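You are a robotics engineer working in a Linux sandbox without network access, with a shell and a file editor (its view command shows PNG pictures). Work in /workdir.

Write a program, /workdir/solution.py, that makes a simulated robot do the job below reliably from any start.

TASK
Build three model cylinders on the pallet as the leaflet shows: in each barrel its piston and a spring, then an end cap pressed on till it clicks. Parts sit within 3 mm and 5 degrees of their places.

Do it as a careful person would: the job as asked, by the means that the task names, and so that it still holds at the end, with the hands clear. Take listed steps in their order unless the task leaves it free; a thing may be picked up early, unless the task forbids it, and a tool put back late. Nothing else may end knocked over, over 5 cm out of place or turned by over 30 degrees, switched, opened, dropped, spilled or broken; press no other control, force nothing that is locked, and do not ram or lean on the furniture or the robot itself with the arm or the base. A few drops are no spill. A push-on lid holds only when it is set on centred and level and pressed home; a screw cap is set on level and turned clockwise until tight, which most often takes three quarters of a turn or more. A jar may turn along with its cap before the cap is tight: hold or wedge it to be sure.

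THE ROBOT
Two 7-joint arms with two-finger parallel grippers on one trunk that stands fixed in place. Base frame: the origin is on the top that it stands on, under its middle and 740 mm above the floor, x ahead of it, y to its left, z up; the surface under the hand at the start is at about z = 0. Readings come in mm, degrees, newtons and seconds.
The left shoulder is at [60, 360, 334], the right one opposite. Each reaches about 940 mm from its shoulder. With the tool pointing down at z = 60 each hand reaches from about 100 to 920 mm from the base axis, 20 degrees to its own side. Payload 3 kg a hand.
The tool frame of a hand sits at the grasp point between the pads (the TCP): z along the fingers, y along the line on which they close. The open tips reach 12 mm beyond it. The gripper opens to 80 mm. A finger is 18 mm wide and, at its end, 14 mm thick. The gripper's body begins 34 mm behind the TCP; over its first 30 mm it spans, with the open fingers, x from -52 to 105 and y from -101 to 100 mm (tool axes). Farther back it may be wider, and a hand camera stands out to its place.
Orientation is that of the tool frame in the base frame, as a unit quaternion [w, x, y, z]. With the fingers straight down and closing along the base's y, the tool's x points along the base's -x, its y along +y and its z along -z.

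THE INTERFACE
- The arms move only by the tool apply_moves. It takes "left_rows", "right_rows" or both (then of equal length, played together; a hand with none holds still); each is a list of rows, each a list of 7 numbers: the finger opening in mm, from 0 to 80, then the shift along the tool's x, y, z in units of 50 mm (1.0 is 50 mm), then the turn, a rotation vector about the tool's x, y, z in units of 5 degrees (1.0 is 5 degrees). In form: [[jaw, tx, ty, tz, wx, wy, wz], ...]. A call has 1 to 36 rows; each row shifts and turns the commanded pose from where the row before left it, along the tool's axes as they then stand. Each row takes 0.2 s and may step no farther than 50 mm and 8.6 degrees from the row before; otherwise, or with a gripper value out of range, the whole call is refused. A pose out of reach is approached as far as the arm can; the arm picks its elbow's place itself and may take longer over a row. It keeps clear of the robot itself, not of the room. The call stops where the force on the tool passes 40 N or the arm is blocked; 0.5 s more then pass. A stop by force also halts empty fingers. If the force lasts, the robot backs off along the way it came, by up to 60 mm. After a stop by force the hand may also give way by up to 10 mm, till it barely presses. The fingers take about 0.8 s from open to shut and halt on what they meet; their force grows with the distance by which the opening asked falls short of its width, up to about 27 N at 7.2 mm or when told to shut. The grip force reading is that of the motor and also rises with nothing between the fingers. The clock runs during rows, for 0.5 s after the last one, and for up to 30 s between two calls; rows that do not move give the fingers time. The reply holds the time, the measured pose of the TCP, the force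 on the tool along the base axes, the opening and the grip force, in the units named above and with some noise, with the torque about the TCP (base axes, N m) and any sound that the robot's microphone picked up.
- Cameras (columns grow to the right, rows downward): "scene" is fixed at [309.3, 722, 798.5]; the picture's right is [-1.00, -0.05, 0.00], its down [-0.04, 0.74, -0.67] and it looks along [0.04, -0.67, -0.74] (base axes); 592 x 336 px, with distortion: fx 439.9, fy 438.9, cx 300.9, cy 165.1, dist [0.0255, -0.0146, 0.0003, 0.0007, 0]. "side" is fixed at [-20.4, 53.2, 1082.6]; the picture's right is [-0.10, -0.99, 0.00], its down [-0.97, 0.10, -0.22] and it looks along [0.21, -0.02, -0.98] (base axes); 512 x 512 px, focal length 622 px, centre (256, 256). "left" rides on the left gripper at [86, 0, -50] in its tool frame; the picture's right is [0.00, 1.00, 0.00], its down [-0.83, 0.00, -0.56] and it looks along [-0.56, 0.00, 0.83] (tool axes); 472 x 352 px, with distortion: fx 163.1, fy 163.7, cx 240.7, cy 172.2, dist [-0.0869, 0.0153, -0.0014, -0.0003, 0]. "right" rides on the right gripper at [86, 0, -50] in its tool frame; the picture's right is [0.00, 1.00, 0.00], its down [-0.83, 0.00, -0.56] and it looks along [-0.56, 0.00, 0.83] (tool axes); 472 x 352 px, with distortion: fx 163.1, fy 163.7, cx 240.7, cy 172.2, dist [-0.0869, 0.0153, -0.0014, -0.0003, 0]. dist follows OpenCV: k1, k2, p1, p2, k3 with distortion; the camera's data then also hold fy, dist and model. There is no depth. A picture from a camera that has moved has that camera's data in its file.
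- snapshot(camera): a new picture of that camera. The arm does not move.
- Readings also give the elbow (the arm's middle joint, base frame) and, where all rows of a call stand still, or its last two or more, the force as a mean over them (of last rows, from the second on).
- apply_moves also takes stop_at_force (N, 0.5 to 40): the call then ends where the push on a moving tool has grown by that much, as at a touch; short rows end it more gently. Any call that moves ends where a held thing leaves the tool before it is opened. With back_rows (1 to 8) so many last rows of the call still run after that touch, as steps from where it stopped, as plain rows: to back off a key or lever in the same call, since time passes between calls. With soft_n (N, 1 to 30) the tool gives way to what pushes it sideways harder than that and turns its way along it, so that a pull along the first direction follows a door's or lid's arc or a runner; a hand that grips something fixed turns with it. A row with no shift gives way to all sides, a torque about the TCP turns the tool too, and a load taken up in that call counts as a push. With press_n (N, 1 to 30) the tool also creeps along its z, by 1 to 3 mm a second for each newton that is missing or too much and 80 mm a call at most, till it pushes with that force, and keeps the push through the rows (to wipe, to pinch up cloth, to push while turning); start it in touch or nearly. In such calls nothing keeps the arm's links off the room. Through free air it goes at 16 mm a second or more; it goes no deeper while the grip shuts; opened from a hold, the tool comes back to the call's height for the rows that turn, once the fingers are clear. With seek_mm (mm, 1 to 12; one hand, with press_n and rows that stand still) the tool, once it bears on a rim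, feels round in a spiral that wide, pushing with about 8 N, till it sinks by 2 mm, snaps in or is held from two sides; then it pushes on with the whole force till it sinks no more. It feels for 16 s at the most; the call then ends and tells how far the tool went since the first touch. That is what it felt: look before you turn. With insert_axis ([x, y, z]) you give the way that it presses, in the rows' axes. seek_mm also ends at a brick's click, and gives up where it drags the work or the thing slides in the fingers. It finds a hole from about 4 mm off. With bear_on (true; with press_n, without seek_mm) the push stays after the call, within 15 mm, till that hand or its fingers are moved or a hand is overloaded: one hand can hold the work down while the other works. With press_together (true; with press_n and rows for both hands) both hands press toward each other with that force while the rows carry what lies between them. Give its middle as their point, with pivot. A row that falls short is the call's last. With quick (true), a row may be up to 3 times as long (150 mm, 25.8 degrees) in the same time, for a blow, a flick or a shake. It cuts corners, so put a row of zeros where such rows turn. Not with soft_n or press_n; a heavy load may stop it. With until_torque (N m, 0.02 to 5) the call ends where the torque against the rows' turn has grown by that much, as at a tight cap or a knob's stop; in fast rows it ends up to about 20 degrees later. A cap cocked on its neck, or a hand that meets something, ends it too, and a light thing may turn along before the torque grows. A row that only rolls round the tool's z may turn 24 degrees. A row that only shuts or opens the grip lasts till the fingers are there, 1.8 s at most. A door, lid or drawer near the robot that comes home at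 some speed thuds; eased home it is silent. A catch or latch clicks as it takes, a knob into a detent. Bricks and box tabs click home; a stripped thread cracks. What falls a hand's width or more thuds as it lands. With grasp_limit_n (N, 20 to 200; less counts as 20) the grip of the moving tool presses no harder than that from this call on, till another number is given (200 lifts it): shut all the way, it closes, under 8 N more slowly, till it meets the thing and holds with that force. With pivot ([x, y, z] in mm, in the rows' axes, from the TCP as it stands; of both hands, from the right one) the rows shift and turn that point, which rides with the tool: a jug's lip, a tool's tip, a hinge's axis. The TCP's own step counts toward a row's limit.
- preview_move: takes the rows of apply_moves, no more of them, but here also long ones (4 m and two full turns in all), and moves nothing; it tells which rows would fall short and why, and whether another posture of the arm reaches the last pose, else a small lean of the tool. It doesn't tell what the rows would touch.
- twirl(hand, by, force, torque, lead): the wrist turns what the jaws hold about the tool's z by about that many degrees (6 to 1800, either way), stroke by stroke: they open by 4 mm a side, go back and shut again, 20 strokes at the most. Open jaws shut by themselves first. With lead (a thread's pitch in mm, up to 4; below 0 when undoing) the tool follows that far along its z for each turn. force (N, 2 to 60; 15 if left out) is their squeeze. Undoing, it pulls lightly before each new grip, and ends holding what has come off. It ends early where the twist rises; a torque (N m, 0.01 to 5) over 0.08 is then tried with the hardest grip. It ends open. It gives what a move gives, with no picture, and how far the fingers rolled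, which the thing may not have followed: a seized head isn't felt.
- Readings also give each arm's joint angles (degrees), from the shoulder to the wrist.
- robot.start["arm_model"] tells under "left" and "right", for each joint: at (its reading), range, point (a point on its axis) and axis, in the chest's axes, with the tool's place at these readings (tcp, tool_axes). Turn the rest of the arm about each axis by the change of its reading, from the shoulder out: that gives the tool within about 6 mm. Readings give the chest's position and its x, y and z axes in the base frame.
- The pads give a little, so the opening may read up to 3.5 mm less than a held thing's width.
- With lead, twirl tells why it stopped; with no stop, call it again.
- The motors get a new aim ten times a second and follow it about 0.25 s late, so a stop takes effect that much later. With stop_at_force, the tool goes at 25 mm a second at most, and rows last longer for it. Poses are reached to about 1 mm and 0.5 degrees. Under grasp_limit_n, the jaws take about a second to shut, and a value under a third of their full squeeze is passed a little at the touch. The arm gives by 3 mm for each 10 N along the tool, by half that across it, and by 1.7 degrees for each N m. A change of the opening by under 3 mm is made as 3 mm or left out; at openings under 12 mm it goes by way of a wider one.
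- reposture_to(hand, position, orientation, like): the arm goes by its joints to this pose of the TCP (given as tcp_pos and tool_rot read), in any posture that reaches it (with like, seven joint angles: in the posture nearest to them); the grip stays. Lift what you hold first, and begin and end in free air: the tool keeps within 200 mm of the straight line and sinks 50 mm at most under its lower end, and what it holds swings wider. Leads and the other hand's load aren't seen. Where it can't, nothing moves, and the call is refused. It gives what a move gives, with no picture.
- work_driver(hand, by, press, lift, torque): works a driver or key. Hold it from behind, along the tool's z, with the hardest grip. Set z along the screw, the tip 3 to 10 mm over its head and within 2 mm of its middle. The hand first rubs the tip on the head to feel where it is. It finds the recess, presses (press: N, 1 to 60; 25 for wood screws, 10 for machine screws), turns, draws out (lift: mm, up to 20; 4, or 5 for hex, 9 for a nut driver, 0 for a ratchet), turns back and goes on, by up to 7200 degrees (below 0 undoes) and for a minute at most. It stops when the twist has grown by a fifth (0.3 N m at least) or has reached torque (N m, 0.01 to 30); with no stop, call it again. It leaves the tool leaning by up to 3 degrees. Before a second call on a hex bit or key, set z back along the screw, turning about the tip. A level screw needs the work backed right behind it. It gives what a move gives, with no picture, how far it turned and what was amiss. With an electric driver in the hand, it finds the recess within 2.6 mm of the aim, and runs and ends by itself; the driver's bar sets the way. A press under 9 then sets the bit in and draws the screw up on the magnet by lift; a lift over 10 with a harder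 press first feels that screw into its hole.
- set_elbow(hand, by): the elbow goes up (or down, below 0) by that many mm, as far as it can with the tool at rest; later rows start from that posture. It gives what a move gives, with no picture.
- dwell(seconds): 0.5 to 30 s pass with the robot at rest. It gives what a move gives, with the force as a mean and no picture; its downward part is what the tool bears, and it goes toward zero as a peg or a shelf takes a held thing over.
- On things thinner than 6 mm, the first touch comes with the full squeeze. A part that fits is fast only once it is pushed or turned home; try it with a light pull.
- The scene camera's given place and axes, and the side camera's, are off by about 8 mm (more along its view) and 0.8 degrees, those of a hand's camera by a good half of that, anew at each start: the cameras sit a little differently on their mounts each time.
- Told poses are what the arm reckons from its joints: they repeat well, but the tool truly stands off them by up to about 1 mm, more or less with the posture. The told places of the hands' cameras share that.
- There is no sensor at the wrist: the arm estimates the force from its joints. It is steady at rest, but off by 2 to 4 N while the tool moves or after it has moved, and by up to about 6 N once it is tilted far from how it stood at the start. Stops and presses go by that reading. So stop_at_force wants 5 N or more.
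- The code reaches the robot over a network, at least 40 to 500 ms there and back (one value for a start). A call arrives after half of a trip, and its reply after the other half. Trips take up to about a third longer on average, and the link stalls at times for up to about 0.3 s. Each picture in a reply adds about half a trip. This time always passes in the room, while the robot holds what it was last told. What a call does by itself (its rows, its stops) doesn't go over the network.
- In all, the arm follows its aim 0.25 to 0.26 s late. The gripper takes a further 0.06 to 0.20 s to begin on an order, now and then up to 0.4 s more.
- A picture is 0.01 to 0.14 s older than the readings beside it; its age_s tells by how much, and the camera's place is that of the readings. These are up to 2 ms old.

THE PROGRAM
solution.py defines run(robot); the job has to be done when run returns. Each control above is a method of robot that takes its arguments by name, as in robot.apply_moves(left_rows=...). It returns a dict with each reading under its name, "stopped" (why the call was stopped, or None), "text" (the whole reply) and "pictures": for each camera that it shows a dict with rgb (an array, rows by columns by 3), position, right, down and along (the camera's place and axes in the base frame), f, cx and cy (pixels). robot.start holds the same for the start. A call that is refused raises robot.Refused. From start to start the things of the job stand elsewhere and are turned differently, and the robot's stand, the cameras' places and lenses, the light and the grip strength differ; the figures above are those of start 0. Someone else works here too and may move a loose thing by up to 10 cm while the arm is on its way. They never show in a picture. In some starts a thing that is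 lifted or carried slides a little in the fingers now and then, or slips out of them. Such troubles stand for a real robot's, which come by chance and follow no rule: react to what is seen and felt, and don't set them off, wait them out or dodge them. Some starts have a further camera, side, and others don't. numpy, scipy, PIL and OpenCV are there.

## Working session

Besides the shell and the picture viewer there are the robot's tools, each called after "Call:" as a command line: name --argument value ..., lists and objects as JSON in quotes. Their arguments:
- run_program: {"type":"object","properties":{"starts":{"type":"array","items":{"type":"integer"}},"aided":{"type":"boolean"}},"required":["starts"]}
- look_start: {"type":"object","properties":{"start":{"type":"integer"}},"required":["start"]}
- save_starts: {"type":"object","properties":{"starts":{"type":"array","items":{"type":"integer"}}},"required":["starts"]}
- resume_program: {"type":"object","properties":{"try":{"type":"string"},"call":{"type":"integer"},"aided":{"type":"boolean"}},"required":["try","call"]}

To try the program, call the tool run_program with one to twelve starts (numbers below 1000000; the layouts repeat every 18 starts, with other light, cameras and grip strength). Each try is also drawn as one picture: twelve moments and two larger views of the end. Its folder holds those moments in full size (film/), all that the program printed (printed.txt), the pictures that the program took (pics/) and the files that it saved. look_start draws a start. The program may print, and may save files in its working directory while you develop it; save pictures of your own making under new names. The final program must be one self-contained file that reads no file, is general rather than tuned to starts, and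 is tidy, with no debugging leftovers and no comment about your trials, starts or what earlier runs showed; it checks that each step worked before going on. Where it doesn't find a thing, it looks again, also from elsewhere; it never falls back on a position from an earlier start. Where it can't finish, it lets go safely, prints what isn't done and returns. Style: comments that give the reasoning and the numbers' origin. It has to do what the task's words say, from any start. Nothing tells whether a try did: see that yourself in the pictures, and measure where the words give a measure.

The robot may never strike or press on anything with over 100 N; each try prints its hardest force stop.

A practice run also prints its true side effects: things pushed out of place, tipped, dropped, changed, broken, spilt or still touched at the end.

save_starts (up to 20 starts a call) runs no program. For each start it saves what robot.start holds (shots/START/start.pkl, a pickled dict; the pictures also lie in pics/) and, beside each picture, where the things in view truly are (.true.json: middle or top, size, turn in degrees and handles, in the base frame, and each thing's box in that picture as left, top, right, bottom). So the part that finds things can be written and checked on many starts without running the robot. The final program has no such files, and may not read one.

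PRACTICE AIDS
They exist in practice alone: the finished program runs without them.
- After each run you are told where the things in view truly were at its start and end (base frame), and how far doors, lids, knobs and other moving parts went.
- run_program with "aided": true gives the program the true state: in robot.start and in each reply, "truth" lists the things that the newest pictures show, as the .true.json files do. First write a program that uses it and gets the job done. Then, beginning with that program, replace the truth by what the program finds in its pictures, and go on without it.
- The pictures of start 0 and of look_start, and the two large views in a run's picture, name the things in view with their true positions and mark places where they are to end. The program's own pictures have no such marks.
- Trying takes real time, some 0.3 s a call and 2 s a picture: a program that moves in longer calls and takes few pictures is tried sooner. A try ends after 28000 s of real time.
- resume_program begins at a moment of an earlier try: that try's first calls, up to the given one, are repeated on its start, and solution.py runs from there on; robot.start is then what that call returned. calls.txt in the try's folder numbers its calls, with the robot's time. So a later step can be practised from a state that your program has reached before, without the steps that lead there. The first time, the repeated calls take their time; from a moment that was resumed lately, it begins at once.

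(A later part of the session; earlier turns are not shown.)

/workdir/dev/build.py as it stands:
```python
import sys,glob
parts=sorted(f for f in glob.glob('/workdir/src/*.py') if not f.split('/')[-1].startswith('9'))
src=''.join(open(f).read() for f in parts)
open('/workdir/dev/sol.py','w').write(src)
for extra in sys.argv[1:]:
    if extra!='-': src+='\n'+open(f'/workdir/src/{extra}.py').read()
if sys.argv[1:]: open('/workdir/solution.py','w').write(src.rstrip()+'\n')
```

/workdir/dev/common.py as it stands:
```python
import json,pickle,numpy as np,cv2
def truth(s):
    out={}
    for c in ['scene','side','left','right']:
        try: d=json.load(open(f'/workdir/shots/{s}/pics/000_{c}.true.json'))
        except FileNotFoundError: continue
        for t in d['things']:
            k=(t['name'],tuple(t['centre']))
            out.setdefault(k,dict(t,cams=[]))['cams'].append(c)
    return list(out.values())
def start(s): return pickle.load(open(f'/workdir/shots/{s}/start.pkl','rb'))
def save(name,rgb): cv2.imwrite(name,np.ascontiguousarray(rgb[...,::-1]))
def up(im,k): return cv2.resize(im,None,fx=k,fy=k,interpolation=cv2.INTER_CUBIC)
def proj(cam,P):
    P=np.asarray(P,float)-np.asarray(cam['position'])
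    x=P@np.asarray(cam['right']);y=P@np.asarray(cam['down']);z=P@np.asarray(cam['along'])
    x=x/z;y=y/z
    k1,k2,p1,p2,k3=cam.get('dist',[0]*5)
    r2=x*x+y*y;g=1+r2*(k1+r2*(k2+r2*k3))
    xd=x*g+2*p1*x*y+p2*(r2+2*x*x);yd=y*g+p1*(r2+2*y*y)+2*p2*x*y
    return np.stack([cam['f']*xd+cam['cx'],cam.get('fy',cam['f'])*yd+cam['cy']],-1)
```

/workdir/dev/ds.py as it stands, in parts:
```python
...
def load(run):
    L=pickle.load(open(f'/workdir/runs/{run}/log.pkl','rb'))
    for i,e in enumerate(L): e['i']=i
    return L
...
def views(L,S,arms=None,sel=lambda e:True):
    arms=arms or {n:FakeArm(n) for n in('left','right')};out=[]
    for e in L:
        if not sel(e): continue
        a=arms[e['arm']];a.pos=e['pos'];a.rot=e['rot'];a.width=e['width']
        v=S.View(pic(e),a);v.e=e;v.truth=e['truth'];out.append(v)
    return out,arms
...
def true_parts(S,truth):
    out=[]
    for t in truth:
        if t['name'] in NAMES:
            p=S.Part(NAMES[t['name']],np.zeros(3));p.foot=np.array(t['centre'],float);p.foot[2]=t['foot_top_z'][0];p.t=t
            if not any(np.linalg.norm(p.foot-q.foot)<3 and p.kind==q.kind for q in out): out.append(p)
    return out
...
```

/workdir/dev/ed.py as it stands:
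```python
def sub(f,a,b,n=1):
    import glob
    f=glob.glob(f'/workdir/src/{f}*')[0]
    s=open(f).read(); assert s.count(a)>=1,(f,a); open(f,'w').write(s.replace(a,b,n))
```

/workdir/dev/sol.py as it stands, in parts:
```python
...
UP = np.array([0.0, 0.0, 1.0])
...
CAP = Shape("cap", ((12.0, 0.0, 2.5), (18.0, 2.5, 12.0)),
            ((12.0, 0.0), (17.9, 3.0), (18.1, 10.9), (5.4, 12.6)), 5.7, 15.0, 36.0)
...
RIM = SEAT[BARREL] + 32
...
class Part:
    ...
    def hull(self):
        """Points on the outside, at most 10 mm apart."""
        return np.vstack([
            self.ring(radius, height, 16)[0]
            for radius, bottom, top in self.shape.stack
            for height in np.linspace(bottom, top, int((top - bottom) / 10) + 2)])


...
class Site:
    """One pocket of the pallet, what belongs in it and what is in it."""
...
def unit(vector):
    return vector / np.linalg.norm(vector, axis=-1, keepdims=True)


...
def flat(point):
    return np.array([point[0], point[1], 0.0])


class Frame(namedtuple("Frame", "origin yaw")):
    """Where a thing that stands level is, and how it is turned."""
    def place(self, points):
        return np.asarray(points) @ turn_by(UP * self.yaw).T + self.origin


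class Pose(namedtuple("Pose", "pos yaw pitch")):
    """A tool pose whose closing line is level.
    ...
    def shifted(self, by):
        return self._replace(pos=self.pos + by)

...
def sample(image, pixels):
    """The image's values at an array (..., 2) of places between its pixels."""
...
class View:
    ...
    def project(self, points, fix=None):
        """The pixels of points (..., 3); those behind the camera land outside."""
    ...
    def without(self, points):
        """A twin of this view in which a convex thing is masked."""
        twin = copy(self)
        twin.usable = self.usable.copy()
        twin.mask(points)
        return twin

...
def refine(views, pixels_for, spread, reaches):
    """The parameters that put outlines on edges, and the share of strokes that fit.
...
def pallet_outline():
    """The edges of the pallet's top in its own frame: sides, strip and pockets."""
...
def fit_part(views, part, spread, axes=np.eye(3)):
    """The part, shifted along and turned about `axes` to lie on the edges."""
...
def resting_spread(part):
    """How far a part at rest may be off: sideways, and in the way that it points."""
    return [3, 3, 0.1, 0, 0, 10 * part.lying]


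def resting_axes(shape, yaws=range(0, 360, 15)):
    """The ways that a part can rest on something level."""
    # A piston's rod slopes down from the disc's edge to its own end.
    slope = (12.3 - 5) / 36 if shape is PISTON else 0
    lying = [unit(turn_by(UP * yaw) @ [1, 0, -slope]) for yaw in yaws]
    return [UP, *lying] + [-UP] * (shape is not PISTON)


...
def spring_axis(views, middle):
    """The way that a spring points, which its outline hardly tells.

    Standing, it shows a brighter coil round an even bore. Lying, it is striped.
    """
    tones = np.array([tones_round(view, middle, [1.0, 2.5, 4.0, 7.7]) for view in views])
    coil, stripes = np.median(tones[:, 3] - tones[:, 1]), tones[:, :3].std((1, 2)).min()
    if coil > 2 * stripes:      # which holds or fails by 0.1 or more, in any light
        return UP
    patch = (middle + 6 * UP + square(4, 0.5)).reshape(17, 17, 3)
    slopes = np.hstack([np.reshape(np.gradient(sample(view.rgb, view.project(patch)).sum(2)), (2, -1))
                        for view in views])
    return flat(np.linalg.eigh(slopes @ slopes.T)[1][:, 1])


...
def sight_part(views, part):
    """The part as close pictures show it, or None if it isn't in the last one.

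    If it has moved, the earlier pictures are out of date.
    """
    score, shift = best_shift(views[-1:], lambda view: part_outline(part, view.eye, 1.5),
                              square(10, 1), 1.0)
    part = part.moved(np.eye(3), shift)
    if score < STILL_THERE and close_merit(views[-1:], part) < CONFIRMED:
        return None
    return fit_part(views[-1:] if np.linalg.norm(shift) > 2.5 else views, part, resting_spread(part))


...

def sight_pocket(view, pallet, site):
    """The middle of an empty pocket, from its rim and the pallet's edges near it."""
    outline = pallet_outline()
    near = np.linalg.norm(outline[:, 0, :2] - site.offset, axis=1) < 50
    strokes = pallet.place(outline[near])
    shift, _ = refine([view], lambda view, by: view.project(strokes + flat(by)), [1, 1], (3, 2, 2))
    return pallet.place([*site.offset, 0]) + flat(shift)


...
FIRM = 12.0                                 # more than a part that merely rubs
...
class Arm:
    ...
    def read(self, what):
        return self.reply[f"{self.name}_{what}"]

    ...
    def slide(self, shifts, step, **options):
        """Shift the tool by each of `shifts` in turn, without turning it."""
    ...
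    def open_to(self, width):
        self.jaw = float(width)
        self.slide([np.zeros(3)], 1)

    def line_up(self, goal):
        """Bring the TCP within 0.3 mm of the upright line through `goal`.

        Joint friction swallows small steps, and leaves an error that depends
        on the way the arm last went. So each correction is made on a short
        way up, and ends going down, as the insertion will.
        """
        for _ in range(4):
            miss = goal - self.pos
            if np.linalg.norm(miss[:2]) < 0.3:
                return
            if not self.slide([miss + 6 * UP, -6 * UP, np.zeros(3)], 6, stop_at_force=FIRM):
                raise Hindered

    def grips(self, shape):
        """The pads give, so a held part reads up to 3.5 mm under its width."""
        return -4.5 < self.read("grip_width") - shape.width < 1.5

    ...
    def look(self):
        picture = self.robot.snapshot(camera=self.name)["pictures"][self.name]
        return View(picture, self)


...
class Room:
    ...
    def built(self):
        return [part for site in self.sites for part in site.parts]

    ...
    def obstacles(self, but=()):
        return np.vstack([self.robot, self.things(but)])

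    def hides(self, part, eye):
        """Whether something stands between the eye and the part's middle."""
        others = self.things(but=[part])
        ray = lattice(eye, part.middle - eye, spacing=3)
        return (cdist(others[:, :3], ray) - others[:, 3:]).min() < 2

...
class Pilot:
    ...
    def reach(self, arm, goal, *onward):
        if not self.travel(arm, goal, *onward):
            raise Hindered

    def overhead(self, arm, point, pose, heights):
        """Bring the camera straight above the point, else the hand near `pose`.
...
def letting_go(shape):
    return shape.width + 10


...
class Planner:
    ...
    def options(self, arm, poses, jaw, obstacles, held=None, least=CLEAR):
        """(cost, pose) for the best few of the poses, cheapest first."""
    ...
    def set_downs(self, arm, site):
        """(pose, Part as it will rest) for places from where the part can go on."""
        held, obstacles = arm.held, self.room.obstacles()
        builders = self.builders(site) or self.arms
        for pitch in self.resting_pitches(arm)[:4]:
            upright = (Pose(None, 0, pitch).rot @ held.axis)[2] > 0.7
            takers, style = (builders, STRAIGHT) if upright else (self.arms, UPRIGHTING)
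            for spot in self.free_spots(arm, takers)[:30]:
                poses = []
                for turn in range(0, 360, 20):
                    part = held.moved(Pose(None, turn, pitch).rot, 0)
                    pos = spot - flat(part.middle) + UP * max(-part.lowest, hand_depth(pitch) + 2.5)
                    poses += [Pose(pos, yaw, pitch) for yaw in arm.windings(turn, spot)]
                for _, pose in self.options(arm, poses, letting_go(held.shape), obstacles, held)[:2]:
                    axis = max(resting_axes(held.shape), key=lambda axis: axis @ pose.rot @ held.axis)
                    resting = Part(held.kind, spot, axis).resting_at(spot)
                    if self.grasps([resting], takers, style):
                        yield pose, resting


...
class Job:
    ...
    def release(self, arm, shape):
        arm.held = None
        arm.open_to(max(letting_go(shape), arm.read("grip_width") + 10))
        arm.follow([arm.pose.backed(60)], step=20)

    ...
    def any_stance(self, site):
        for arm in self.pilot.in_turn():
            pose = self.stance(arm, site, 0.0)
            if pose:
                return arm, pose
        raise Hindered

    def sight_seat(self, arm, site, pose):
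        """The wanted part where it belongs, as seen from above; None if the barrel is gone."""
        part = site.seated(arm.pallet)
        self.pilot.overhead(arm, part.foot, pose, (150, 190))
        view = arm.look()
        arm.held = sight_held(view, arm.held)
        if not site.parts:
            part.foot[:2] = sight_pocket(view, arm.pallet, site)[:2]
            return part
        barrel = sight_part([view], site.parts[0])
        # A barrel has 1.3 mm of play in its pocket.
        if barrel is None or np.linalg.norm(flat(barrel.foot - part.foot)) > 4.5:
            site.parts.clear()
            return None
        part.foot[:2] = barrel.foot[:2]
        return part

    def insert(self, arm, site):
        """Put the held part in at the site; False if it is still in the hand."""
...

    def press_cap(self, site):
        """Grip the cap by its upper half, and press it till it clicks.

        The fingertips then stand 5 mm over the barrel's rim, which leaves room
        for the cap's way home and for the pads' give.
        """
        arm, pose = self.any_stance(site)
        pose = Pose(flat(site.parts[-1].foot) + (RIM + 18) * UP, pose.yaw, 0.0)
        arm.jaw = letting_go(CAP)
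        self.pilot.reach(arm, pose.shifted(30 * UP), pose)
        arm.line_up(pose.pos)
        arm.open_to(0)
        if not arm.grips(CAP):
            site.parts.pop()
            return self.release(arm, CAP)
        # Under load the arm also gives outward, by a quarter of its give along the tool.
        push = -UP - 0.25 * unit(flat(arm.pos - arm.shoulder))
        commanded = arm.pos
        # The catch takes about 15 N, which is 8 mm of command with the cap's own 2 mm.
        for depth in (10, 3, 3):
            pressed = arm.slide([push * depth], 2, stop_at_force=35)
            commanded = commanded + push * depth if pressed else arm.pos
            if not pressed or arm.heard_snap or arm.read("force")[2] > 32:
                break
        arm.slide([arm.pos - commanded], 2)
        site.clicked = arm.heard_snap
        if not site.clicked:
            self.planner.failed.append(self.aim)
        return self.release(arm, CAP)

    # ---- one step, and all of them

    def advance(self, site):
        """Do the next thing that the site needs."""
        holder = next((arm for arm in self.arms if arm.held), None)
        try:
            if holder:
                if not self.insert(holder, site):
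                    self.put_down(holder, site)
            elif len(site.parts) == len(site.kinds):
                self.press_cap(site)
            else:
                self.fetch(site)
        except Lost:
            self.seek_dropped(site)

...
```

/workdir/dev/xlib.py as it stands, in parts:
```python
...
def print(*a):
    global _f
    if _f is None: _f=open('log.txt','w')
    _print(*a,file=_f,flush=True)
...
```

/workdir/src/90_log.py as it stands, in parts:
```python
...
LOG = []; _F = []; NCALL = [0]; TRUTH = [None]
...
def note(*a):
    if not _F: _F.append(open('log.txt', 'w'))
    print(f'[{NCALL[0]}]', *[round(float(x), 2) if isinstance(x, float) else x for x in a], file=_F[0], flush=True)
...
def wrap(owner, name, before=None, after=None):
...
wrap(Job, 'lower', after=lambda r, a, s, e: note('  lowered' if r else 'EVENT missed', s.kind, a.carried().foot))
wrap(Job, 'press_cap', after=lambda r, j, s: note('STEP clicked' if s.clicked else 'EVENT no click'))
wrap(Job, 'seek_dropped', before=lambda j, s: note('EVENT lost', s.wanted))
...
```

```bash
cd /workdir && python3 - <<'E'
import sys; sys.path.insert(0,'dev')
from ed import sub
sub('20','''def sight_pocket(view, pallet, site):
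    """The middle of an empty pocket, from its rim and the pallet's edges near it."""
    outline = pallet_outline()
    near = np.linalg.norm(outline[:, 0, :2] - site.offset, axis=1) < 50
    strokes = pallet.place(outline[near])
    shift, _ = refine([view], lambda view, by: view.project(strokes + flat(by)), [1, 1], (3, 2, 2))
    return pallet.place([*site.offset, 0]) + flat(shift)
''','''def sight_pocket(view, site, built):
    """The middle of the site's pocket, from the pallet's edges that nothing hides."""
    for part in built:
        view = view.without(part.hull()[::3])
    pallet = view.arm.pallet
    middle, outline = pallet.place([*site.offset, 0]), pallet_outline() - flat(site.offset)

    def pixels_for(view, by):
        return view.project(Frame(middle + by[:3], pallet.yaw + by[3]).place(outline))

    return middle + flat(refine([view], pixels_for, [2, 2, 1, 0.5], (3, 2, 2))[0])
''')
sub('20','''    slopes = np.hstack([np.reshape(np.gradient(sample(view.rgb, view.project(patch)).sum(2)), (2, -1))
                        for view in views])
''','''    slopes = np.hstack([np.gradient(sample(view.rgb, view.project(patch)).sum(2))
                        for view in views]).reshape(2, -1)
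''')
sub('20','''    return fit_part(views[-1:] if np.linalg.norm(shift) > 2.5 else views, part, resting_spread(part))
''','''    current = views[-1:] if np.linalg.norm(shift) > 2.5 else views
    return fit_part(current, part, resting_spread(part))
''')
sub('45','''                for _, pose in self.options(arm, poses, letting_go(held.shape), obstacles, held)[:2]:
                    axis = max(resting_axes(held.shape), key=lambda axis: axis @ pose.rot @ held.axis)
''','''                for _, pose in self.options(arm, poses, jaw, obstacles, held)[:2]:
                    pointing = pose.rot @ held.axis
                    axis = max(resting_axes(held.shape), key=lambda axis: axis @ pointing)
''')
sub('45','''        held, obstacles = arm.held, self.room.obstacles()
        builders''','''        held, jaw, obstacles = arm.held, letting_go(arm.held.shape), self.room.obstacles()
        builders''')
sub('30','''    def line_up(self, goal):''','''    def line_up(self, goal, lift=6):''')
sub('30','''            if not self.slide([miss + 6 * UP, -6 * UP, np.zeros(3)], 6, stop_at_force=FIRM):''','''            if not self.slide([miss + lift * UP, -lift * UP, np.zeros(3)], 6, stop_at_force=FIRM):''')
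sub('50','''sight_pocket(view, arm.pallet, site)[:2]''','''sight_pocket(view, site, self.room.built())[:2]''')
s=open('src/50_job.py').read()
a=s.index('    def press_cap(self, site):'); b=s.index('    # ---- one step, and all of them')
s=s[:a]+'''    # ---- closing

    def sight_cap(self, arm, site, pose):
        """The middle of the pocket, and the way from there to the cap's axis."""
        cap = site.parts[-1]
        self.pilot.overhead(arm, cap.foot, pose, (115, 150))
        view = arm.look()
        pocket = sight_pocket(view, site, self.room.built())
        return pocket, flat((sight_part([view], cap) or cap).foot - pocket)

    def grip_cap(self, arm, point, yaw):
        """Grip a cap on its barrel by the upper half; False if there is none.

        The fingertips then stand 5 mm over the barrel's rim, which leaves room
        for the cap's way home and for the pads' give.
        """
        pose = Pose(flat(point) + (RIM + 18) * UP, yaw, 0.0)
        arm.jaw = letting_go(CAP)
        self.pilot.reach(arm, pose.shifted(30 * UP), pose)
        arm.line_up(pose.pos)
        arm.open_to(0)
        return arm.grips(CAP)

    @staticmethod
    def press(arm):
        """Press the gripped cap home; True if it has clicked."""
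        # Under load the arm also gives outward, by a quarter of its give along the tool.
        push = -UP - 0.25 * unit(flat(arm.pos - arm.shoulder))
        commanded = arm.pos
        # The catch takes about 15 N, which is 8 mm of command with the cap's own 2 mm.
        for depth in (10, 3, 3):
            if arm.heard_snap or arm.read("force")[2] > 32:
                break
            if not arm.slide([push * depth], 2, stop_at_force=35):
                return arm.heard_snap
            commanded = commanded + push * depth
        arm.slide([arm.pos - commanded], 2)
        return arm.heard_snap

    def centre(self, arm, site, pose):
        """Let go of the closed cylinder, and see to it that it stands mid-pocket.

        Else the barrel's play there (1.3 mm), the piston's in the barrel (0.7)
        and the spring's on the rod (1.8) may add up to more than the 3 mm allowed.
        """
        for _ in range(3):
            let_go_at = arm.pos
            self.release(arm, CAP)
            _, off = self.sight_cap(arm, site, pose)
            if np.linalg.norm(off) < 0.6:
                return
            # Shut where they were opened, the fingers don't shift the cylinder.
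            if self.grip_cap(arm, let_go_at, pose.yaw):
                with suppress(Hindered):
                    # The lift is half of the pocket's depth.
                    arm.line_up(arm.pos - np.clip(off, -1.3, 1.3), lift=3)
        self.release(arm, CAP)

    def close(self, site):
        """Press the cap till it clicks."""
        arm, pose = self.any_stance(site)
        pocket, _ = self.sight_cap(arm, site, pose)
        if not self.grip_cap(arm, pocket, pose.yaw):
            site.parts.pop()
        elif self.press(arm):
            site.clicked = True
            return self.centre(arm, site, pose)
        else:
            self.planner.failed.append(self.aim)
        return self.release(arm, CAP)

'''+s[b:]
s=s.replace('self.press_cap(site)','self.close(site)')
open('src/50_job.py','w').write(s)
sub('90_','''wrap(Job, 'press_cap', after=''','''def cap_note(r, j, a, s, p):
    T = LOG[-1]['truth'] or []; pal = [t['centre'] for t in T if 'pallet' in t['name']]
    c = pal and np.array(pal[0][:2]) + s.offset
    note('STEP cap off', np.round(r[1][:2], 2).tolist(), 'true', len(pal) and [(t['name'][-3:], (t['centre'][:2] - c).tolist()) for t in T if np.linalg.norm(t['centre'][:2] - c) < 6])
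wrap(Job, 'sight_cap', after=cap_note)
wrap(Job, 'close', after=''')
E
python3 dev/build.py 90_log; cat > dev/t_pock.py <<'E'
import sys,glob; sys.path.insert(0,'/workdir/dev')
from ds import *
import sol as S
A=[]
for f in sorted(glob.glob('/workdir/runs/02[1-6]*/log.pkl')):
    for e in load(f.split('/')[-2]):
        if e['tag']=='sight_seat' and not e['site'][1]:
            pal=[t for t in e['truth'] if 'pallet' in t['name']]
            if not pal: continue
            (v,),_=views([e],S); v.arm.lens_fix=e['fix']; v.arm.pallet=fr=S.Frame(S.flat(pal[0]['centre'])+[0.7,-0.7,0],0.3)
            site=S.Site(e['site'][0],()); built=[p for p in true_parts(S,e['truth']) if 40<p.foot[2]<50 and np.linalg.norm(p.foot-fr.origin)<120]
            o=S.pallet_outline(); st=fr.place(o[np.linalg.norm(o[:,0,:2]-site.offset,axis=1)<50])
            old=fr.place([*site.offset,0])+S.flat(S.refine([v],lambda view,by:view.project(st+S.flat(by)),[1,1],(3,2,2))[0])
            new=S.sight_pocket(v,site,built); t=S.flat(pal[0]['centre'])+S.flat(site.offset)
            A.append([*(new-old)[:2],*(old-t)[:2],*(new-t)[:2]])
A=np.array(A);print(len(A),A.mean(0),A.std(0),np.abs(A).max(0))
E
python3 dev/t_pock.py; python3 - <<'E'
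import numpy as np
a=[np.random.rand(17,17) for _ in range(3)]
x=np.hstack([np.reshape(np.gradient(i),(2,-1)) for i in a]); y=np.hstack([np.gradient(i) for i in a]).reshape(2,-1); print(np.allclose(x@x.T,y@y.T))
E
```

```text
98 [-0.03  0.07  0.05  0.05  0.01  0.12] [0.07 0.08 0.57 0.59 0.58 0.61] [0.31 0.3  1.61 1.37 1.59 1.67]
True
```

```bash
cd /workdir && python3 - <<'E'
import sys; sys.path.insert(0,'dev')
from ed import sub
sub('30','''        self.heard_snap = False
''','''        self.snaps = 0                  # heard while this arm was at work
''')
sub('30','''            self.heard_snap |= "snap" in self.reply["text"]''','''            self.snaps += "snap" in self.reply["text"]''')
sub('50','''        arm.heard_snap = False
''','')
sub('50','''    @staticmethod
    def press(arm):
        """Press the gripped cap home; True if it has clicked."""
''','''    def has_clicked(self):
        """Whether more catches have been heard to take than caps are known to be home."""
        return sum(arm.snaps for arm in self.arms) > sum(site.clicked for site in self.room.sites)

    def press(self, arm):
        """Press the gripped cap home; True if it has clicked."""
''')
sub('50','''            if arm.heard_snap or arm.read("force")[2] > 32:
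                break
            if not arm.slide([push * depth], 2, stop_at_force=35):
                return arm.heard_snap
            commanded = commanded + push * depth
        arm.slide([arm.pos - commanded], 2)
        return arm.heard_snap
''','''            pressed = arm.slide([push * depth], 2, stop_at_force=35)
            commanded = commanded + push * depth if pressed else arm.pos
            if not pressed or self.has_clicked() or arm.read("force")[2] > 32:
                break
        arm.slide([arm.pos - commanded], 2)
        return self.has_clicked()
''')
sub('90_',"note('STEP clicked' if s.clicked else 'EVENT no click')","note('STEP clicked' if s.clicked else 'EVENT no click')")
E
grep -n heard_snap src/*; python3 dev/build.py 90_log; python3 -c "import ast;ast.parse(open('solution.py').read())"; awk 'length>100{print FILENAME":"FNR": "length}' src/[0-5]*.py
```

```text
(no output)
```

Call:
run_program --starts '[62,63,64,65,1002,54321]' --aided true

```text
start 62: the program ran to its end; ended at 650 s after 540 calls; force stops 0; side effects: none; picture: runs/027_start62/film.png
truly, at the start (base frame, mm): red cylinder barrel middle [346.0, 238.0, 16.0], turned 64.0 degrees; brass rod piston middle [231.0, 182.0, 22.0], turned -11.0 degrees; return spring middle [283.0, 290.0, 9.0], turned 75.0 degrees; black cylinder barrel middle [169.0, -110.0, 16.0], turned 80.0 degrees; nylon rod piston middle [400.0, -63.0, 22.0], turned 19.0 degrees; return spring middle [419.0, 319.0, 9.0], turned -178.0 degrees; silver cylinder barrel middle [284.0, -323.0, 16.0], turned -93.0 degrees; brass rod piston middle [299.0, -239.0, 22.0], turned -139.0 degrees; return spring middle [294.0, -152.0, 9.0], turned -34.0 degrees; cylinder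 end cap middle [223.0, 270.0, 6.0], turned -73.0 degrees; cylinder end cap middle [307.0, 428.0, 6.0], turned -150.0 degrees; cylinder end cap middle [358.0, -346.0, 6.0], turned -132.0 degrees; leaflet middle [593.0, -20.0, 133.0], turned -105.0 degrees; build pallet middle [290.0, 30.0, 30.0], turned -90.0 degrees
truly, at the end (base frame, mm): red cylinder barrel middle [261.0, 83.0, 63.0], turned 60.0 degrees; brass rod piston middle [319.0, -23.0, 73.0], turned -41.0 degrees; return spring middle [261.0, 83.0, 68.0], turned 70.0 degrees; black cylinder barrel middle [260.0, -23.0, 63.0], turned 116.0 degrees; nylon rod piston middle [260.0, -24.0, 73.0], turned 36.0 degrees; return spring middle [261.0, -23.0, 68.0], turned 137.0 degrees; silver cylinder barrel middle [319.0, -23.0, 63.0], turned -88.0 degrees; brass rod piston middle [262.0, 83.0, 73.0], turned -133.0 degrees; return spring middle [320.0, -22.0, 68.0], turned -25.0 degrees; cylinder end cap middle [260.0, -23.0, 83.0], turned -153.0 degrees; cylinder end cap middle [319.0, -23.0, 83.0], turned 175.0 degrees; cylinder end cap middle [261.0, 83.0, 83.0], turned -125.0 degrees

start 63: the program ran to its end; ended at 772 s after 567 calls; force stops 0; side effects: none; picture: runs/027_start63/film.png
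truly, at the start (base frame, mm): red cylinder barrel middle [418.0, 179.0, 16.0], turned 54.0 degrees; brass rod piston middle [362.0, 329.0, 22.0], turned 77.0 degrees; return spring middle [173.0, 201.0, 9.0], turned -4.0 degrees; black cylinder barrel middle [300.0, -44.0, 16.0], turned -144.0 degrees; nylon rod piston middle [492.0, -140.0, 22.0], turned -158.0 degrees; return spring middle [403.0, 436.0, 9.0], turned 173.0 degrees; silver cylinder barrel middle [235.0, -218.0, 16.0], turned 57.0 degrees; brass rod piston middle [329.0, -221.0, 22.0], turned -24.0 degrees; return spring middle [188.0, 49.0, 9.0], turned -23.0 degrees; cylinder end cap middle [291.0, 325.0, 6.0], turned 109.0 degrees; cylinder end cap middle [323.0, 453.0, 6.0], turned -163.0 degrees; cylinder end cap middle [301.0, -150.0, 6.0], turned -157.0 degrees; leaflet middle [585.0, 120.0, 133.0], turned -98.0 degrees
truly, at the end (base frame, mm): red cylinder barrel middle [261.0, 183.0, 63.0], turned 68.0 degrees; brass rod piston middle [261.0, 183.0, 73.0], turned 71.0 degrees; return spring middle [261.0, 182.0, 68.0], turned 42.0 degrees; black cylinder barrel middle [261.0, 77.0, 63.0], turned -158.0 degrees; nylon rod piston middle [262.0, 77.0, 73.0], turned 177.0 degrees; return spring middle [263.0, 76.0, 68.0], turned 112.0 degrees; silver cylinder barrel middle [319.0, 77.0, 63.0], turned 76.0 degrees; brass rod piston middle [319.0, 76.0, 73.0], turned -4.0 degrees; return spring middle [319.0, 77.0, 68.0], turned -152.0 degrees; cylinder end cap middle [261.0, 183.0, 83.0], turned 104.0 degrees; cylinder end cap middle [319.0, 77.0, 83.0], turned 158.0 degrees; cylinder end cap middle [261.0, 77.0, 83.0], turned -136.0 degrees
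truly, parts that move: brown spares box inner wall turns from 90 (shut) to 0 (open) degrees: -0 at the start, -0 to -0 on the way, -0 at the end

start 64: the program ran to its end; ended at 947 s after 709 calls; force stops 0; side effects: none; picture: runs/027_start64/film.png
truly, at the start (base frame, mm): red cylinder barrel middle [119.0, 86.0, 16.0], turned 55.0 degrees; brass rod piston middle [412.0, 29.0, 22.0], turned -132.0 degrees; return spring middle [412.0, 167.0, 9.0], turned 49.0 degrees; black cylinder barrel middle [406.0, -364.0, 16.0], turned 123.0 degrees; nylon rod piston middle [391.0, -186.0, 22.0], turned -150.0 degrees; return spring middle [265.0, 351.0, 9.0], turned 59.0 degrees; silver cylinder barrel middle [242.0, -234.0, 16.0], turned 17.0 degrees; brass rod piston middle [272.0, -150.0, 22.0], turned -130.0 degrees; return spring middle [189.0, -340.0, 9.0], turned -68.0 degrees; cylinder end cap middle [266.0, 251.0, 6.0], turned -25.0 degrees; cylinder end cap middle [378.0, 337.0, 6.0], turned -63.0 degrees; cylinder end cap middle [307.0, -407.0, 6.0], turned 113.0 degrees; leaflet middle [580.0, 5.0, 133.0], turned -86.0 degrees; build pallet middle [290.0, 30.0, 30.0], turned -90.0 degrees
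truly, at the end (base frame, mm): red cylinder barrel middle [261.0, 83.0, 63.0], turned -132.0 degrees; brass rod piston middle [261.0, 83.0, 73.0], turned -157.0 degrees; return spring middle [260.0, 83.0, 68.0], turned 25.0 degrees; black cylinder barrel middle [261.0, -23.0, 63.0], turned 170.0 degrees; nylon rod piston middle [261.0, -23.0, 73.0], turned -125.0 degrees; return spring middle [260.0, -23.0, 68.0], turned 41.0 degrees; silver cylinder barrel middle [319.0, -23.0, 63.0], turned 22.0 degrees; brass rod piston middle [319.0, -23.0, 73.0], turned 166.0 degrees; return spring middle [319.0, -23.0, 68.0], turned 47.0 degrees; cylinder end cap middle [261.0, 83.0, 83.0], turned -30.0 degrees; cylinder end cap middle [261.0, -23.0, 83.0], turned -82.0 degrees; cylinder end cap middle [319.0, -23.0, 83.0], turned 153.0 degrees

start 65: the program ran to its end; ended at 711 s after 574 calls; force stops 0; side effects: none; picture: runs/027_start65/film.png
truly, at the start (base frame, mm): red cylinder barrel middle [299.0, 295.0, 16.0], turned 136.0 degrees; brass rod piston middle [203.0, 295.0, 22.0], turned -90.0 degrees; return spring middle [470.0, 351.0, 9.0], turned -121.0 degrees; black cylinder barrel middle [157.0, -199.0, 16.0], turned 114.0 degrees; nylon rod piston middle [179.0, 15.0, 22.0], turned -99.0 degrees; return spring middle [403.0, 444.0, 9.0], turned -98.0 degrees; silver cylinder barrel middle [179.0, 105.0, 16.0], turned -34.0 degrees; brass rod piston middle [346.0, -66.0, 22.0], turned -167.0 degrees; return spring middle [181.0, -65.0, 9.0], turned -113.0 degrees; cylinder end cap middle [355.0, 396.0, 6.0], turned 174.0 degrees; cylinder end cap middle [309.0, 519.0, 6.0], turned -78.0 degrees; cylinder end cap middle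 [295.0, -24.0, 6.0], turned 96.0 degrees; leaflet middle [589.0, 89.0, 133.0], turned -96.0 degrees
truly, at the end (base frame, mm): red cylinder barrel middle [261.0, 183.0, 63.0], turned 130.0 degrees; brass rod piston middle [320.0, 77.0, 73.0], turned 165.0 degrees; return spring middle [260.0, 77.0, 68.0], turned -164.0 degrees; black cylinder barrel middle [261.0, 77.0, 63.0], turned 149.0 degrees; nylon rod piston middle [261.0, 77.0, 73.0], turned -104.0 degrees; return spring middle [319.0, 77.0, 68.0], turned -144.0 degrees; silver cylinder barrel middle [319.0, 77.0, 63.0], turned 1.0 degrees; brass rod piston middle [261.0, 183.0, 73.0], turned -151.0 degrees; return spring middle [262.0, 183.0, 68.0], turned -100.0 degrees; cylinder end cap middle [261.0, 77.0, 83.0], turned 119.0 degrees; cylinder end cap middle [319.0, 77.0, 83.0], turned -128.0 degrees; cylinder end cap middle [261.0, 183.0, 83.0], turned 72.0 degrees
truly, parts that move: brown spares box inner wall turns from 90 (shut) to 0 (open) degrees: -0 at the start, -0 to -0 on the way, -0 at the end

start 1002: the program ran to its end; ended at 661 s after 544 calls; force stops 0; side effects: none; picture: runs/027_start1002/film.png
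truly, at the start (base frame, mm): red cylinder barrel middle [174.0, 140.0, 16.0], turned 30.0 degrees; brass rod piston middle [155.0, 25.0, 22.0], turned -100.0 degrees; return spring middle [333.0, 143.0, 9.0], turned 56.0 degrees; black cylinder barrel middle [396.0, -102.0, 16.0], turned -24.0 degrees; nylon rod piston middle [383.0, -373.0, 22.0], turned -172.0 degrees; return spring middle [245.0, 217.0, 9.0], turned 98.0 degrees; silver cylinder barrel middle [396.0, -225.0, 16.0], turned 22.0 degrees; brass rod piston middle [461.0, -248.0, 22.0], turned 70.0 degrees; return spring middle [334.0, -224.0, 9.0], turned -38.0 degrees; cylinder end cap middle [162.0, 222.0, 6.0], turned 120.0 degrees; cylinder end cap middle [318.0, 401.0, 6.0], turned 111.0 degrees; cylinder end cap middle [116.0, -84.0, 6.0], turned 160.0 degrees; leaflet middle [580.0, 39.0, 133.0], turned -96.0 degrees; build pallet middle [290.0, -20.0, 30.0], turned -90.0 degrees
truly, at the end (base frame, mm): red cylinder barrel middle [261.0, 33.0, 63.0], turned 5.0 degrees; brass rod piston middle [319.0, -74.0, 73.0], turned 130.0 degrees; return spring middle [318.0, -75.0, 68.0], turned 82.0 degrees; black cylinder barrel middle [261.0, -73.0, 63.0], turned 22.0 degrees; nylon rod piston middle [261.0, -73.0, 73.0], turned -127.0 degrees; return spring middle [260.0, 32.0, 68.0], turned 93.0 degrees; silver cylinder barrel middle [319.0, -73.0, 63.0], turned 34.0 degrees; brass rod piston middle [261.0, 33.0, 73.0], turned 113.0 degrees; return spring middle [260.0, -74.0, 68.0], turned -31.0 degrees; cylinder end cap middle [261.0, 33.0, 83.0], turned 75.0 degrees; cylinder end cap middle [261.0, -73.0, 83.0], turned 64.0 degrees; cylinder end cap middle [319.0, -73.0, 83.0], turned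 1.0 degrees

start 54321: the program ran to its end; ended at 821 s after 646 calls; force stops 0; side effects: none; picture: runs/027_start54321/film.png
truly, at the start (base frame, mm): red cylinder barrel middle [192.0, 231.0, 16.0], turned 47.0 degrees; brass rod piston middle [148.0, 5.0, 22.0], turned 60.0 degrees; return spring middle [207.0, 99.0, 9.0], turned 114.0 degrees; black cylinder barrel middle [184.0, -256.0, 16.0], turned 127.0 degrees; nylon rod piston middle [383.0, -171.0, 22.0], turned 127.0 degrees; return spring middle [219.0, 425.0, 9.0], turned -168.0 degrees; silver cylinder barrel middle [345.0, -240.0, 16.0], turned 177.0 degrees; brass rod piston middle [235.0, -182.0, 22.0], turned 160.0 degrees; return spring middle [349.0, -331.0, 9.0], turned 126.0 degrees; cylinder end cap middle [212.0, 160.0, 6.0], turned -4.0 degrees; cylinder end cap middle [383.0, 398.0, 6.0], turned -84.0 degrees; cylinder end cap middle [280.0, -452.0, 6.0], turned 178.0 degrees; leaflet middle [588.0, -62.0, 133.0], turned -86.0 degrees; build pallet middle [290.0, -20.0, 30.0], turned -90.0 degrees
truly, at the end (base frame, mm): red cylinder barrel middle [262.0, 33.0, 63.0], turned 3.0 degrees; brass rod piston middle [320.0, -74.0, 73.0], turned -153.0 degrees; return spring middle [262.0, -72.0, 68.0], turned -170.0 degrees; black cylinder barrel middle [261.0, -73.0, 63.0], turned -158.0 degrees; nylon rod piston middle [262.0, -73.0, 73.0], turned 112.0 degrees; return spring middle [320.0, -74.0, 68.0], turned -129.0 degrees; silver cylinder barrel middle [320.0, -73.0, 63.0], turned -178.0 degrees; brass rod piston middle [261.0, 33.0, 73.0], turned 176.0 degrees; return spring middle [262.0, 33.0, 68.0], turned 131.0 degrees; cylinder end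 cap middle [262.0, 33.0, 83.0], turned -2.0 degrees; cylinder end cap middle [261.0, -73.0, 83.0], turned -114.0 degrees; cylinder end cap middle [320.0, -73.0, 83.0], turned -133.0 degrees
```

```bash
cd /workdir && dev/R 027 160 | head -120; grep -h 'STEP cap off' runs/027*/log.txt | head -60
```

```text
== 027_start1002
[278] EVENT slid brass piston [-1.9  0.   0.8] [ 0.1 -0.  -1. ] err [-1.   0.1 -0.9] tilt 0
[490] EVENT missed cap [318.2 -75.7  90.7]
[494] EVENT missed cap [317.1 -74.6  90.7]
[501] EVENT missed cap [318.4 -76.1  91.2]
[544] STEP real 876.23 cpu 93.64
snaps at release: 0
== 027_start54321
[208] EVENT missed silver barrel [318.8 -73.6  51.3]
[395] EVENT unseen cap [212.4 159.5   5.9] err [-45.6 -29.5  -0.1] tilt 0
[476] STEP examine cap [258.7 189.1   5.9] [0. 0. 1.] views 108 7 -> [258.  189.1   5.9] [0. 0. 1.] 1.87 err [-0.   0.1 -0.1] tilt 0
[646] STEP real 993.38 cpu 88.12
snaps at release: 0
== 027_start62
[540] STEP real 864.42 cpu 103.96
snaps at release: 0
== 027_start63
[347] EVENT slid spring [0.8 0.2 0.7] [-0.1  0.  -1. ] err [1.1 0.1 0.4] tilt 1
[567] STEP real 937.22 cpu 82.93
snaps at release: 0
== 027_start64
[278] EVENT unseen brass piston [ 271.4 -149.9   22. ] err [ 46.4 -43.9  -0. ] tilt 0
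[353] STEP examine brass piston [ 224.8 -105.6   22. ] [0. 0. 1.] views 84 7 -> [ 225.2 -105.8   21.9] [0. 0. 1.] 1.26 err [ 0.2  0.2 -0.1] tilt 0
[480] STEP put_down spring -29.17
[501] STEP examine spring [ 373.3 -327.6    8.5] [0. 0. 1.] views 111 5 -> [ 373.9 -327.7    8.5] [0. 0. 1.] 0.93 err [-0.1  0.3 -0.5] tilt 0
[709] STEP real 1120.79 cpu 82.87
snaps at release: 0
== 027_start65
[574] STEP real 907.0 cpu 76.38
snaps at release: 0
[408] STEP cap off [0.2, -0.29] true [('rel', [0.0, 0.0]), ('ing', [-1.0, -1.0]), ('ton', [0.0, 0.0]), ('cap', [1.0, 0.0])]
[422] STEP cap off [0.35, 0.26] true [('rel', [0.0, 0.0]), ('ing', [-1.0, -1.0]), ('ton', [0.0, 0.0]), ('cap', [0.0, 0.0])]
[452] STEP cap off [0.01, 0.6] true [('rel', [0.0, 1.0]), ('ton', [0.0, 0.0]), ('ing', [-1.0, 0.0]), ('cap', [0.0, 1.0])]
[464] STEP cap off [0.18, 0.35] true [('rel', [0.0, 0.0]), ('ton', [0.0, 0.0]), ('ing', [-1.0, -1.0]), ('cap', [0.0, 0.0])]
[514] STEP cap off [-1.11, -0.5] true [('ton', [-1.0, -1.0]), ('ing', [-2.0, -2.0]), ('rel', [-1.0, -1.0]), ('cap', [-1.0, -1.0])]
[525] STEP cap off [-1.05, -0.36] true [('ton', [-1.0, -1.0]), ('ing', [-2.0, -2.0]), ('rel', [-1.0, -1.0]), ('cap', [-1.0, -1.0])]
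[541] STEP cap off [0.15, -0.18] true [('ton', [0.0, -1.0]), ('ing', [-1.0, -2.0]), ('rel', [0.0, 0.0]), ('cap', [0.0, 0.0])]
[509] STEP cap off [-0.24, 0.51] true [('rel', [0.0, 0.0]), ('ton', [-1.0, 0.0]), ('ing', [0.0, 1.0]), ('cap', [0.0, 0.0])]
[521] STEP cap off [0.57, -0.16] true [('rel', [1.0, 0.0]), ('ton', [0.0, 0.0]), ('ing', [1.0, 0.0]), ('cap', [1.0, 0.0])]
[559] STEP cap off [0.12, -0.18] true [('ing', [0.0, 1.0]), ('rel', [0.0, 0.0]), ('ton', [0.0, 0.0]), ('cap', [0.0, 0.0])]
[572] STEP cap off [0.44, -0.8] true [('ing', [1.0, 0.0]), ('rel', [1.0, -1.0]), ('ton', [1.0, -1.0]), ('cap', [1.0, -1.0])]
[588] STEP cap off [0.46, 0.22] true [('ing', [1.0, 1.0]), ('rel', [0.0, 0.0]), ('ton', [1.0, 0.0]), ('cap', [0.0, 0.0])]
[623] STEP cap off [0.08, 0.89] true [('ton', [1.0, 0.0]), ('ing', [1.0, 0.0]), ('rel', [0.0, 1.0]), ('cap', [0.0, 0.0])]
[634] STEP cap off [0.22, 0.67] true [('ton', [1.0, 0.0]), ('ing', [0.0, 0.0]), ('rel', [0.0, 0.0]), ('cap', [0.0, 0.0])]
[643] STEP cap off [0.38, -0.03] true [('ton', [1.0, -1.0]), ('ing', [1.0, -1.0]), ('rel', [1.0, 0.0]), ('cap', [1.0, 0.0])]
[399] STEP cap off [0.42, -0.09] true [('rel', [1.0, -1.0]), ('ing', [1.0, 0.0]), ('ton', [1.0, -1.0]), ('cap', [1.0, 0.0])]
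[412] STEP cap off [0.48, -0.85] true [('rel', [1.0, -1.0]), ('ing', [1.0, 0.0]), ('ton', [1.0, -1.0]), ('cap', [1.0, -1.0])]
[425] STEP cap off [0.23, -0.11] true [('rel', [0.0, 0.0]), ('ing', [0.0, 0.0]), ('ton', [1.0, 0.0]), ('cap', [0.0, 0.0])]
[457] STEP cap off [-0.11, -0.36] true [('rel', [-1.0, -1.0]), ('ton', [-1.0, -1.0]), ('ing', [0.0, 0.0]), ('cap', [0.0, 0.0])]
[470] STEP cap off [-0.37, -0.36] true [('rel', [-1.0, 0.0]), ('ton', [-1.0, -1.0]), ('ing', [0.0, 0.0]), ('cap', [-1.0, 0.0])]
[502] STEP cap off [0.87, -0.3] true [('ton', [1.0, 0.0]), ('rel', [1.0, 0.0]), ('ing', [2.0, 1.0]), ('cap', [1.0, 0.0])]
[513] STEP cap off [0.91, -0.1] true [('ton', [1.0, 0.0]), ('rel', [1.0, 0.0]), ('ing', [2.0, 1.0]), ('cap', [1.0, 0.0])]
[526] STEP cap off [0.54, 0.42] true [('ton', [1.0, 0.0]), ('rel', [1.0, 0.0]), ('ing', [1.0, 1.0]), ('cap', [1.0, 0.0])]
[537] STEP cap off [-0.11, 0.18] true [('ton', [0.0, 0.0]), ('rel', [0.0, 0.0]), ('ing', [1.0, 1.0]), ('cap', [0.0, 0.0])]
[426] STEP cap off [1.26, -0.0] true [('rel', [1.0, 0.0]), ('ton', [2.0, 0.0]), ('ing', [1.0, -1.0]), ('cap', [1.0, 0.0])]
[440] STEP cap off [0.72, 0.14] true [('rel', [1.0, 0.0]), ('ton', [1.0, 0.0]), ('ing', [0.0, -1.0]), ('cap', [1.0, 0.0])]
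[451] STEP cap off [0.35, 0.34] true [('rel', [0.0, 0.0]), ('ton', [0.0, 0.0]), ('ing', [0.0, -1.0]), ('cap', [0.0, 0.0])]
[483] STEP cap off [-0.69, -0.68] true [('rel', [-1.0, -1.0]), ('ton', [-1.0, -1.0]), ('ing', [0.0, -2.0]), ('cap', [-1.0, -1.0])]
[497] STEP cap off [0.18, 0.71] true [('rel', [0.0, 0.0]), ('ton', [0.0, 0.0]), ('ing', [2.0, 0.0]), ('cap', [0.0, 0.0])]
[510] STEP cap off [-0.73, -0.4] true [('rel', [-1.0, -1.0]), ('ton', [0.0, -1.0]), ('ing', [1.0, -1.0]), ('cap', [-1.0, -1.0])]
[521] STEP cap off [0.41, 0.16] true [('rel', [0.0, 0.0]), ('ton', [1.0, 0.0]), ('ing', [2.0, -1.0]), ('cap', [0.0, 0.0])]
[550] STEP cap off [-0.33, -0.56] true [('rel', [0.0, 0.0]), ('ton', [0.0, -1.0]), ('ing', [0.0, 0.0]), ('cap', [0.0, 0.0])]
[564] STEP cap off [-0.1, -0.41] true [('rel', [0.0, 0.0]), ('ton', [0.0, -1.0]), ('ing', [0.0, 0.0]), ('cap', [0.0, 0.0])]
[562] STEP cap off [-1.12, -0.02] true [('rel', [-1.0, 1.0]), ('ton', [-1.0, 1.0]), ('ing', [-1.0, 1.0]), ('cap', [-1.0, 0.0])]
[575] STEP cap off [-0.18, -0.56] true [('rel', [0.0, 0.0]), ('ton', [0.0, 0.0]), ('ing', [-1.0, 0.0]), ('cap', [0.0, 0.0])]
[607] STEP cap off [-0.73, 1.05] true [('rel', [-1.0, 1.0]), ('ton', [-1.0, 1.0]), ('ing', [-2.0, 1.0]), ('cap', [-1.0, 1.0])]
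[621] STEP cap off [-0.37, 0.55] true [('rel', [-1.0, 1.0]), ('ton', [-1.0, 1.0]), ('ing', [-2.0, 0.0]), ('cap', [-1.0, 1.0])]
[631] STEP cap off [-0.05, 0.09] true [('rel', [0.0, 0.0]), ('ton', [0.0, 0.0]), ('ing', [-1.0, 0.0]), ('cap', [0.0, 0.0])]
[663] STEP cap off [-0.64, -1.51] true [('rel', [0.0, -1.0]), ('ton', [0.0, -1.0]), ('ing', [0.0, -1.0]), ('cap', [0.0, -1.0])]
[677] STEP cap off [-0.61, -1.0] true [('rel', [0.0, -1.0]), ('ton', [0.0, -1.0]), ('ing', [-1.0, -1.0]), ('cap', [0.0, -1.0])]
[692] STEP cap off [-0.03, 0.69] true [('rel', [0.0, 1.0]), ('ton', [0.0, 1.0]), ('ing', [0.0, 1.0]), ('cap', [0.0, 1.0])]
[706] STEP cap off [-0.1, 0.37] true [('rel', [0.0, 0.0]), ('ton', [0.0, 0.0]), ('ing', [0.0, 0.0]), ('cap', [0.0, 0.0])]
[418] STEP cap off [0.91, 0.06] true [('rel', [1.0, 0.0]), ('ton', [1.0, 0.0]), ('ing', [2.0, 0.0]), ('cap', [1.0, 0.0])]
[432] STEP cap off [0.77, 0.27] true [('rel', [1.0, 0.0]), ('ton', [1.0, 0.0]), ('ing', [2.0, 0.0]), ('cap', [1.0, 0.0])]
[445] STEP cap off [-0.96, 0.08] true [('rel', [-1.0, 0.0]), ('ton', [-1.0, 0.0]), ('ing', [0.0, 0.0]), ('cap', [-1.0, 0.0])]
[458] STEP cap off [-0.1, 0.48] true [('rel', [0.0, 1.0]), ('ton', [0.0, 0.0]), ('ing', [1.0, 0.0]), ('cap', [0.0, 1.0])]
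[493] STEP cap off [-0.49, -0.06] true [('ing', [-2.0, 0.0]), ('rel', [-1.0, -1.0]), ('ton', [-1.0, 0.0]), ('cap', [0.0, 0.0])]
[507] STEP cap off [0.12, -0.04] true [('ing', [-1.0, 0.0]), ('rel', [0.0, 0.0]), ('ton', [0.0, 0.0]), ('cap', [0.0, 0.0])]
[537] STEP cap off [0.39, 0.58] true [('ton', [1.0, 1.0]), ('ing', [1.0, 1.0]), ('rel', [1.0, 0.0]), ('cap', [1.0, 1.0])]
[547] STEP cap off [0.71, -0.37] true [('ton', [1.0, 0.0]), ('ing', [1.0, 0.0]), ('rel', [1.0, 0.0]), ('cap', [1.0, 0.0])]
[560] STEP cap off [0.54, 0.57] true [('ton', [1.0, 1.0]), ('ing', [0.0, 1.0]), ('rel', [0.0, 0.0]), ('cap', [0.0, 0.0])]
[571] STEP cap off [0.24, -0.02] true [('ton', [1.0, 0.0]), ('ing', [0.0, 0.0]), ('rel', [0.0, 0.0]), ('cap', [0.0, 0.0])]
```

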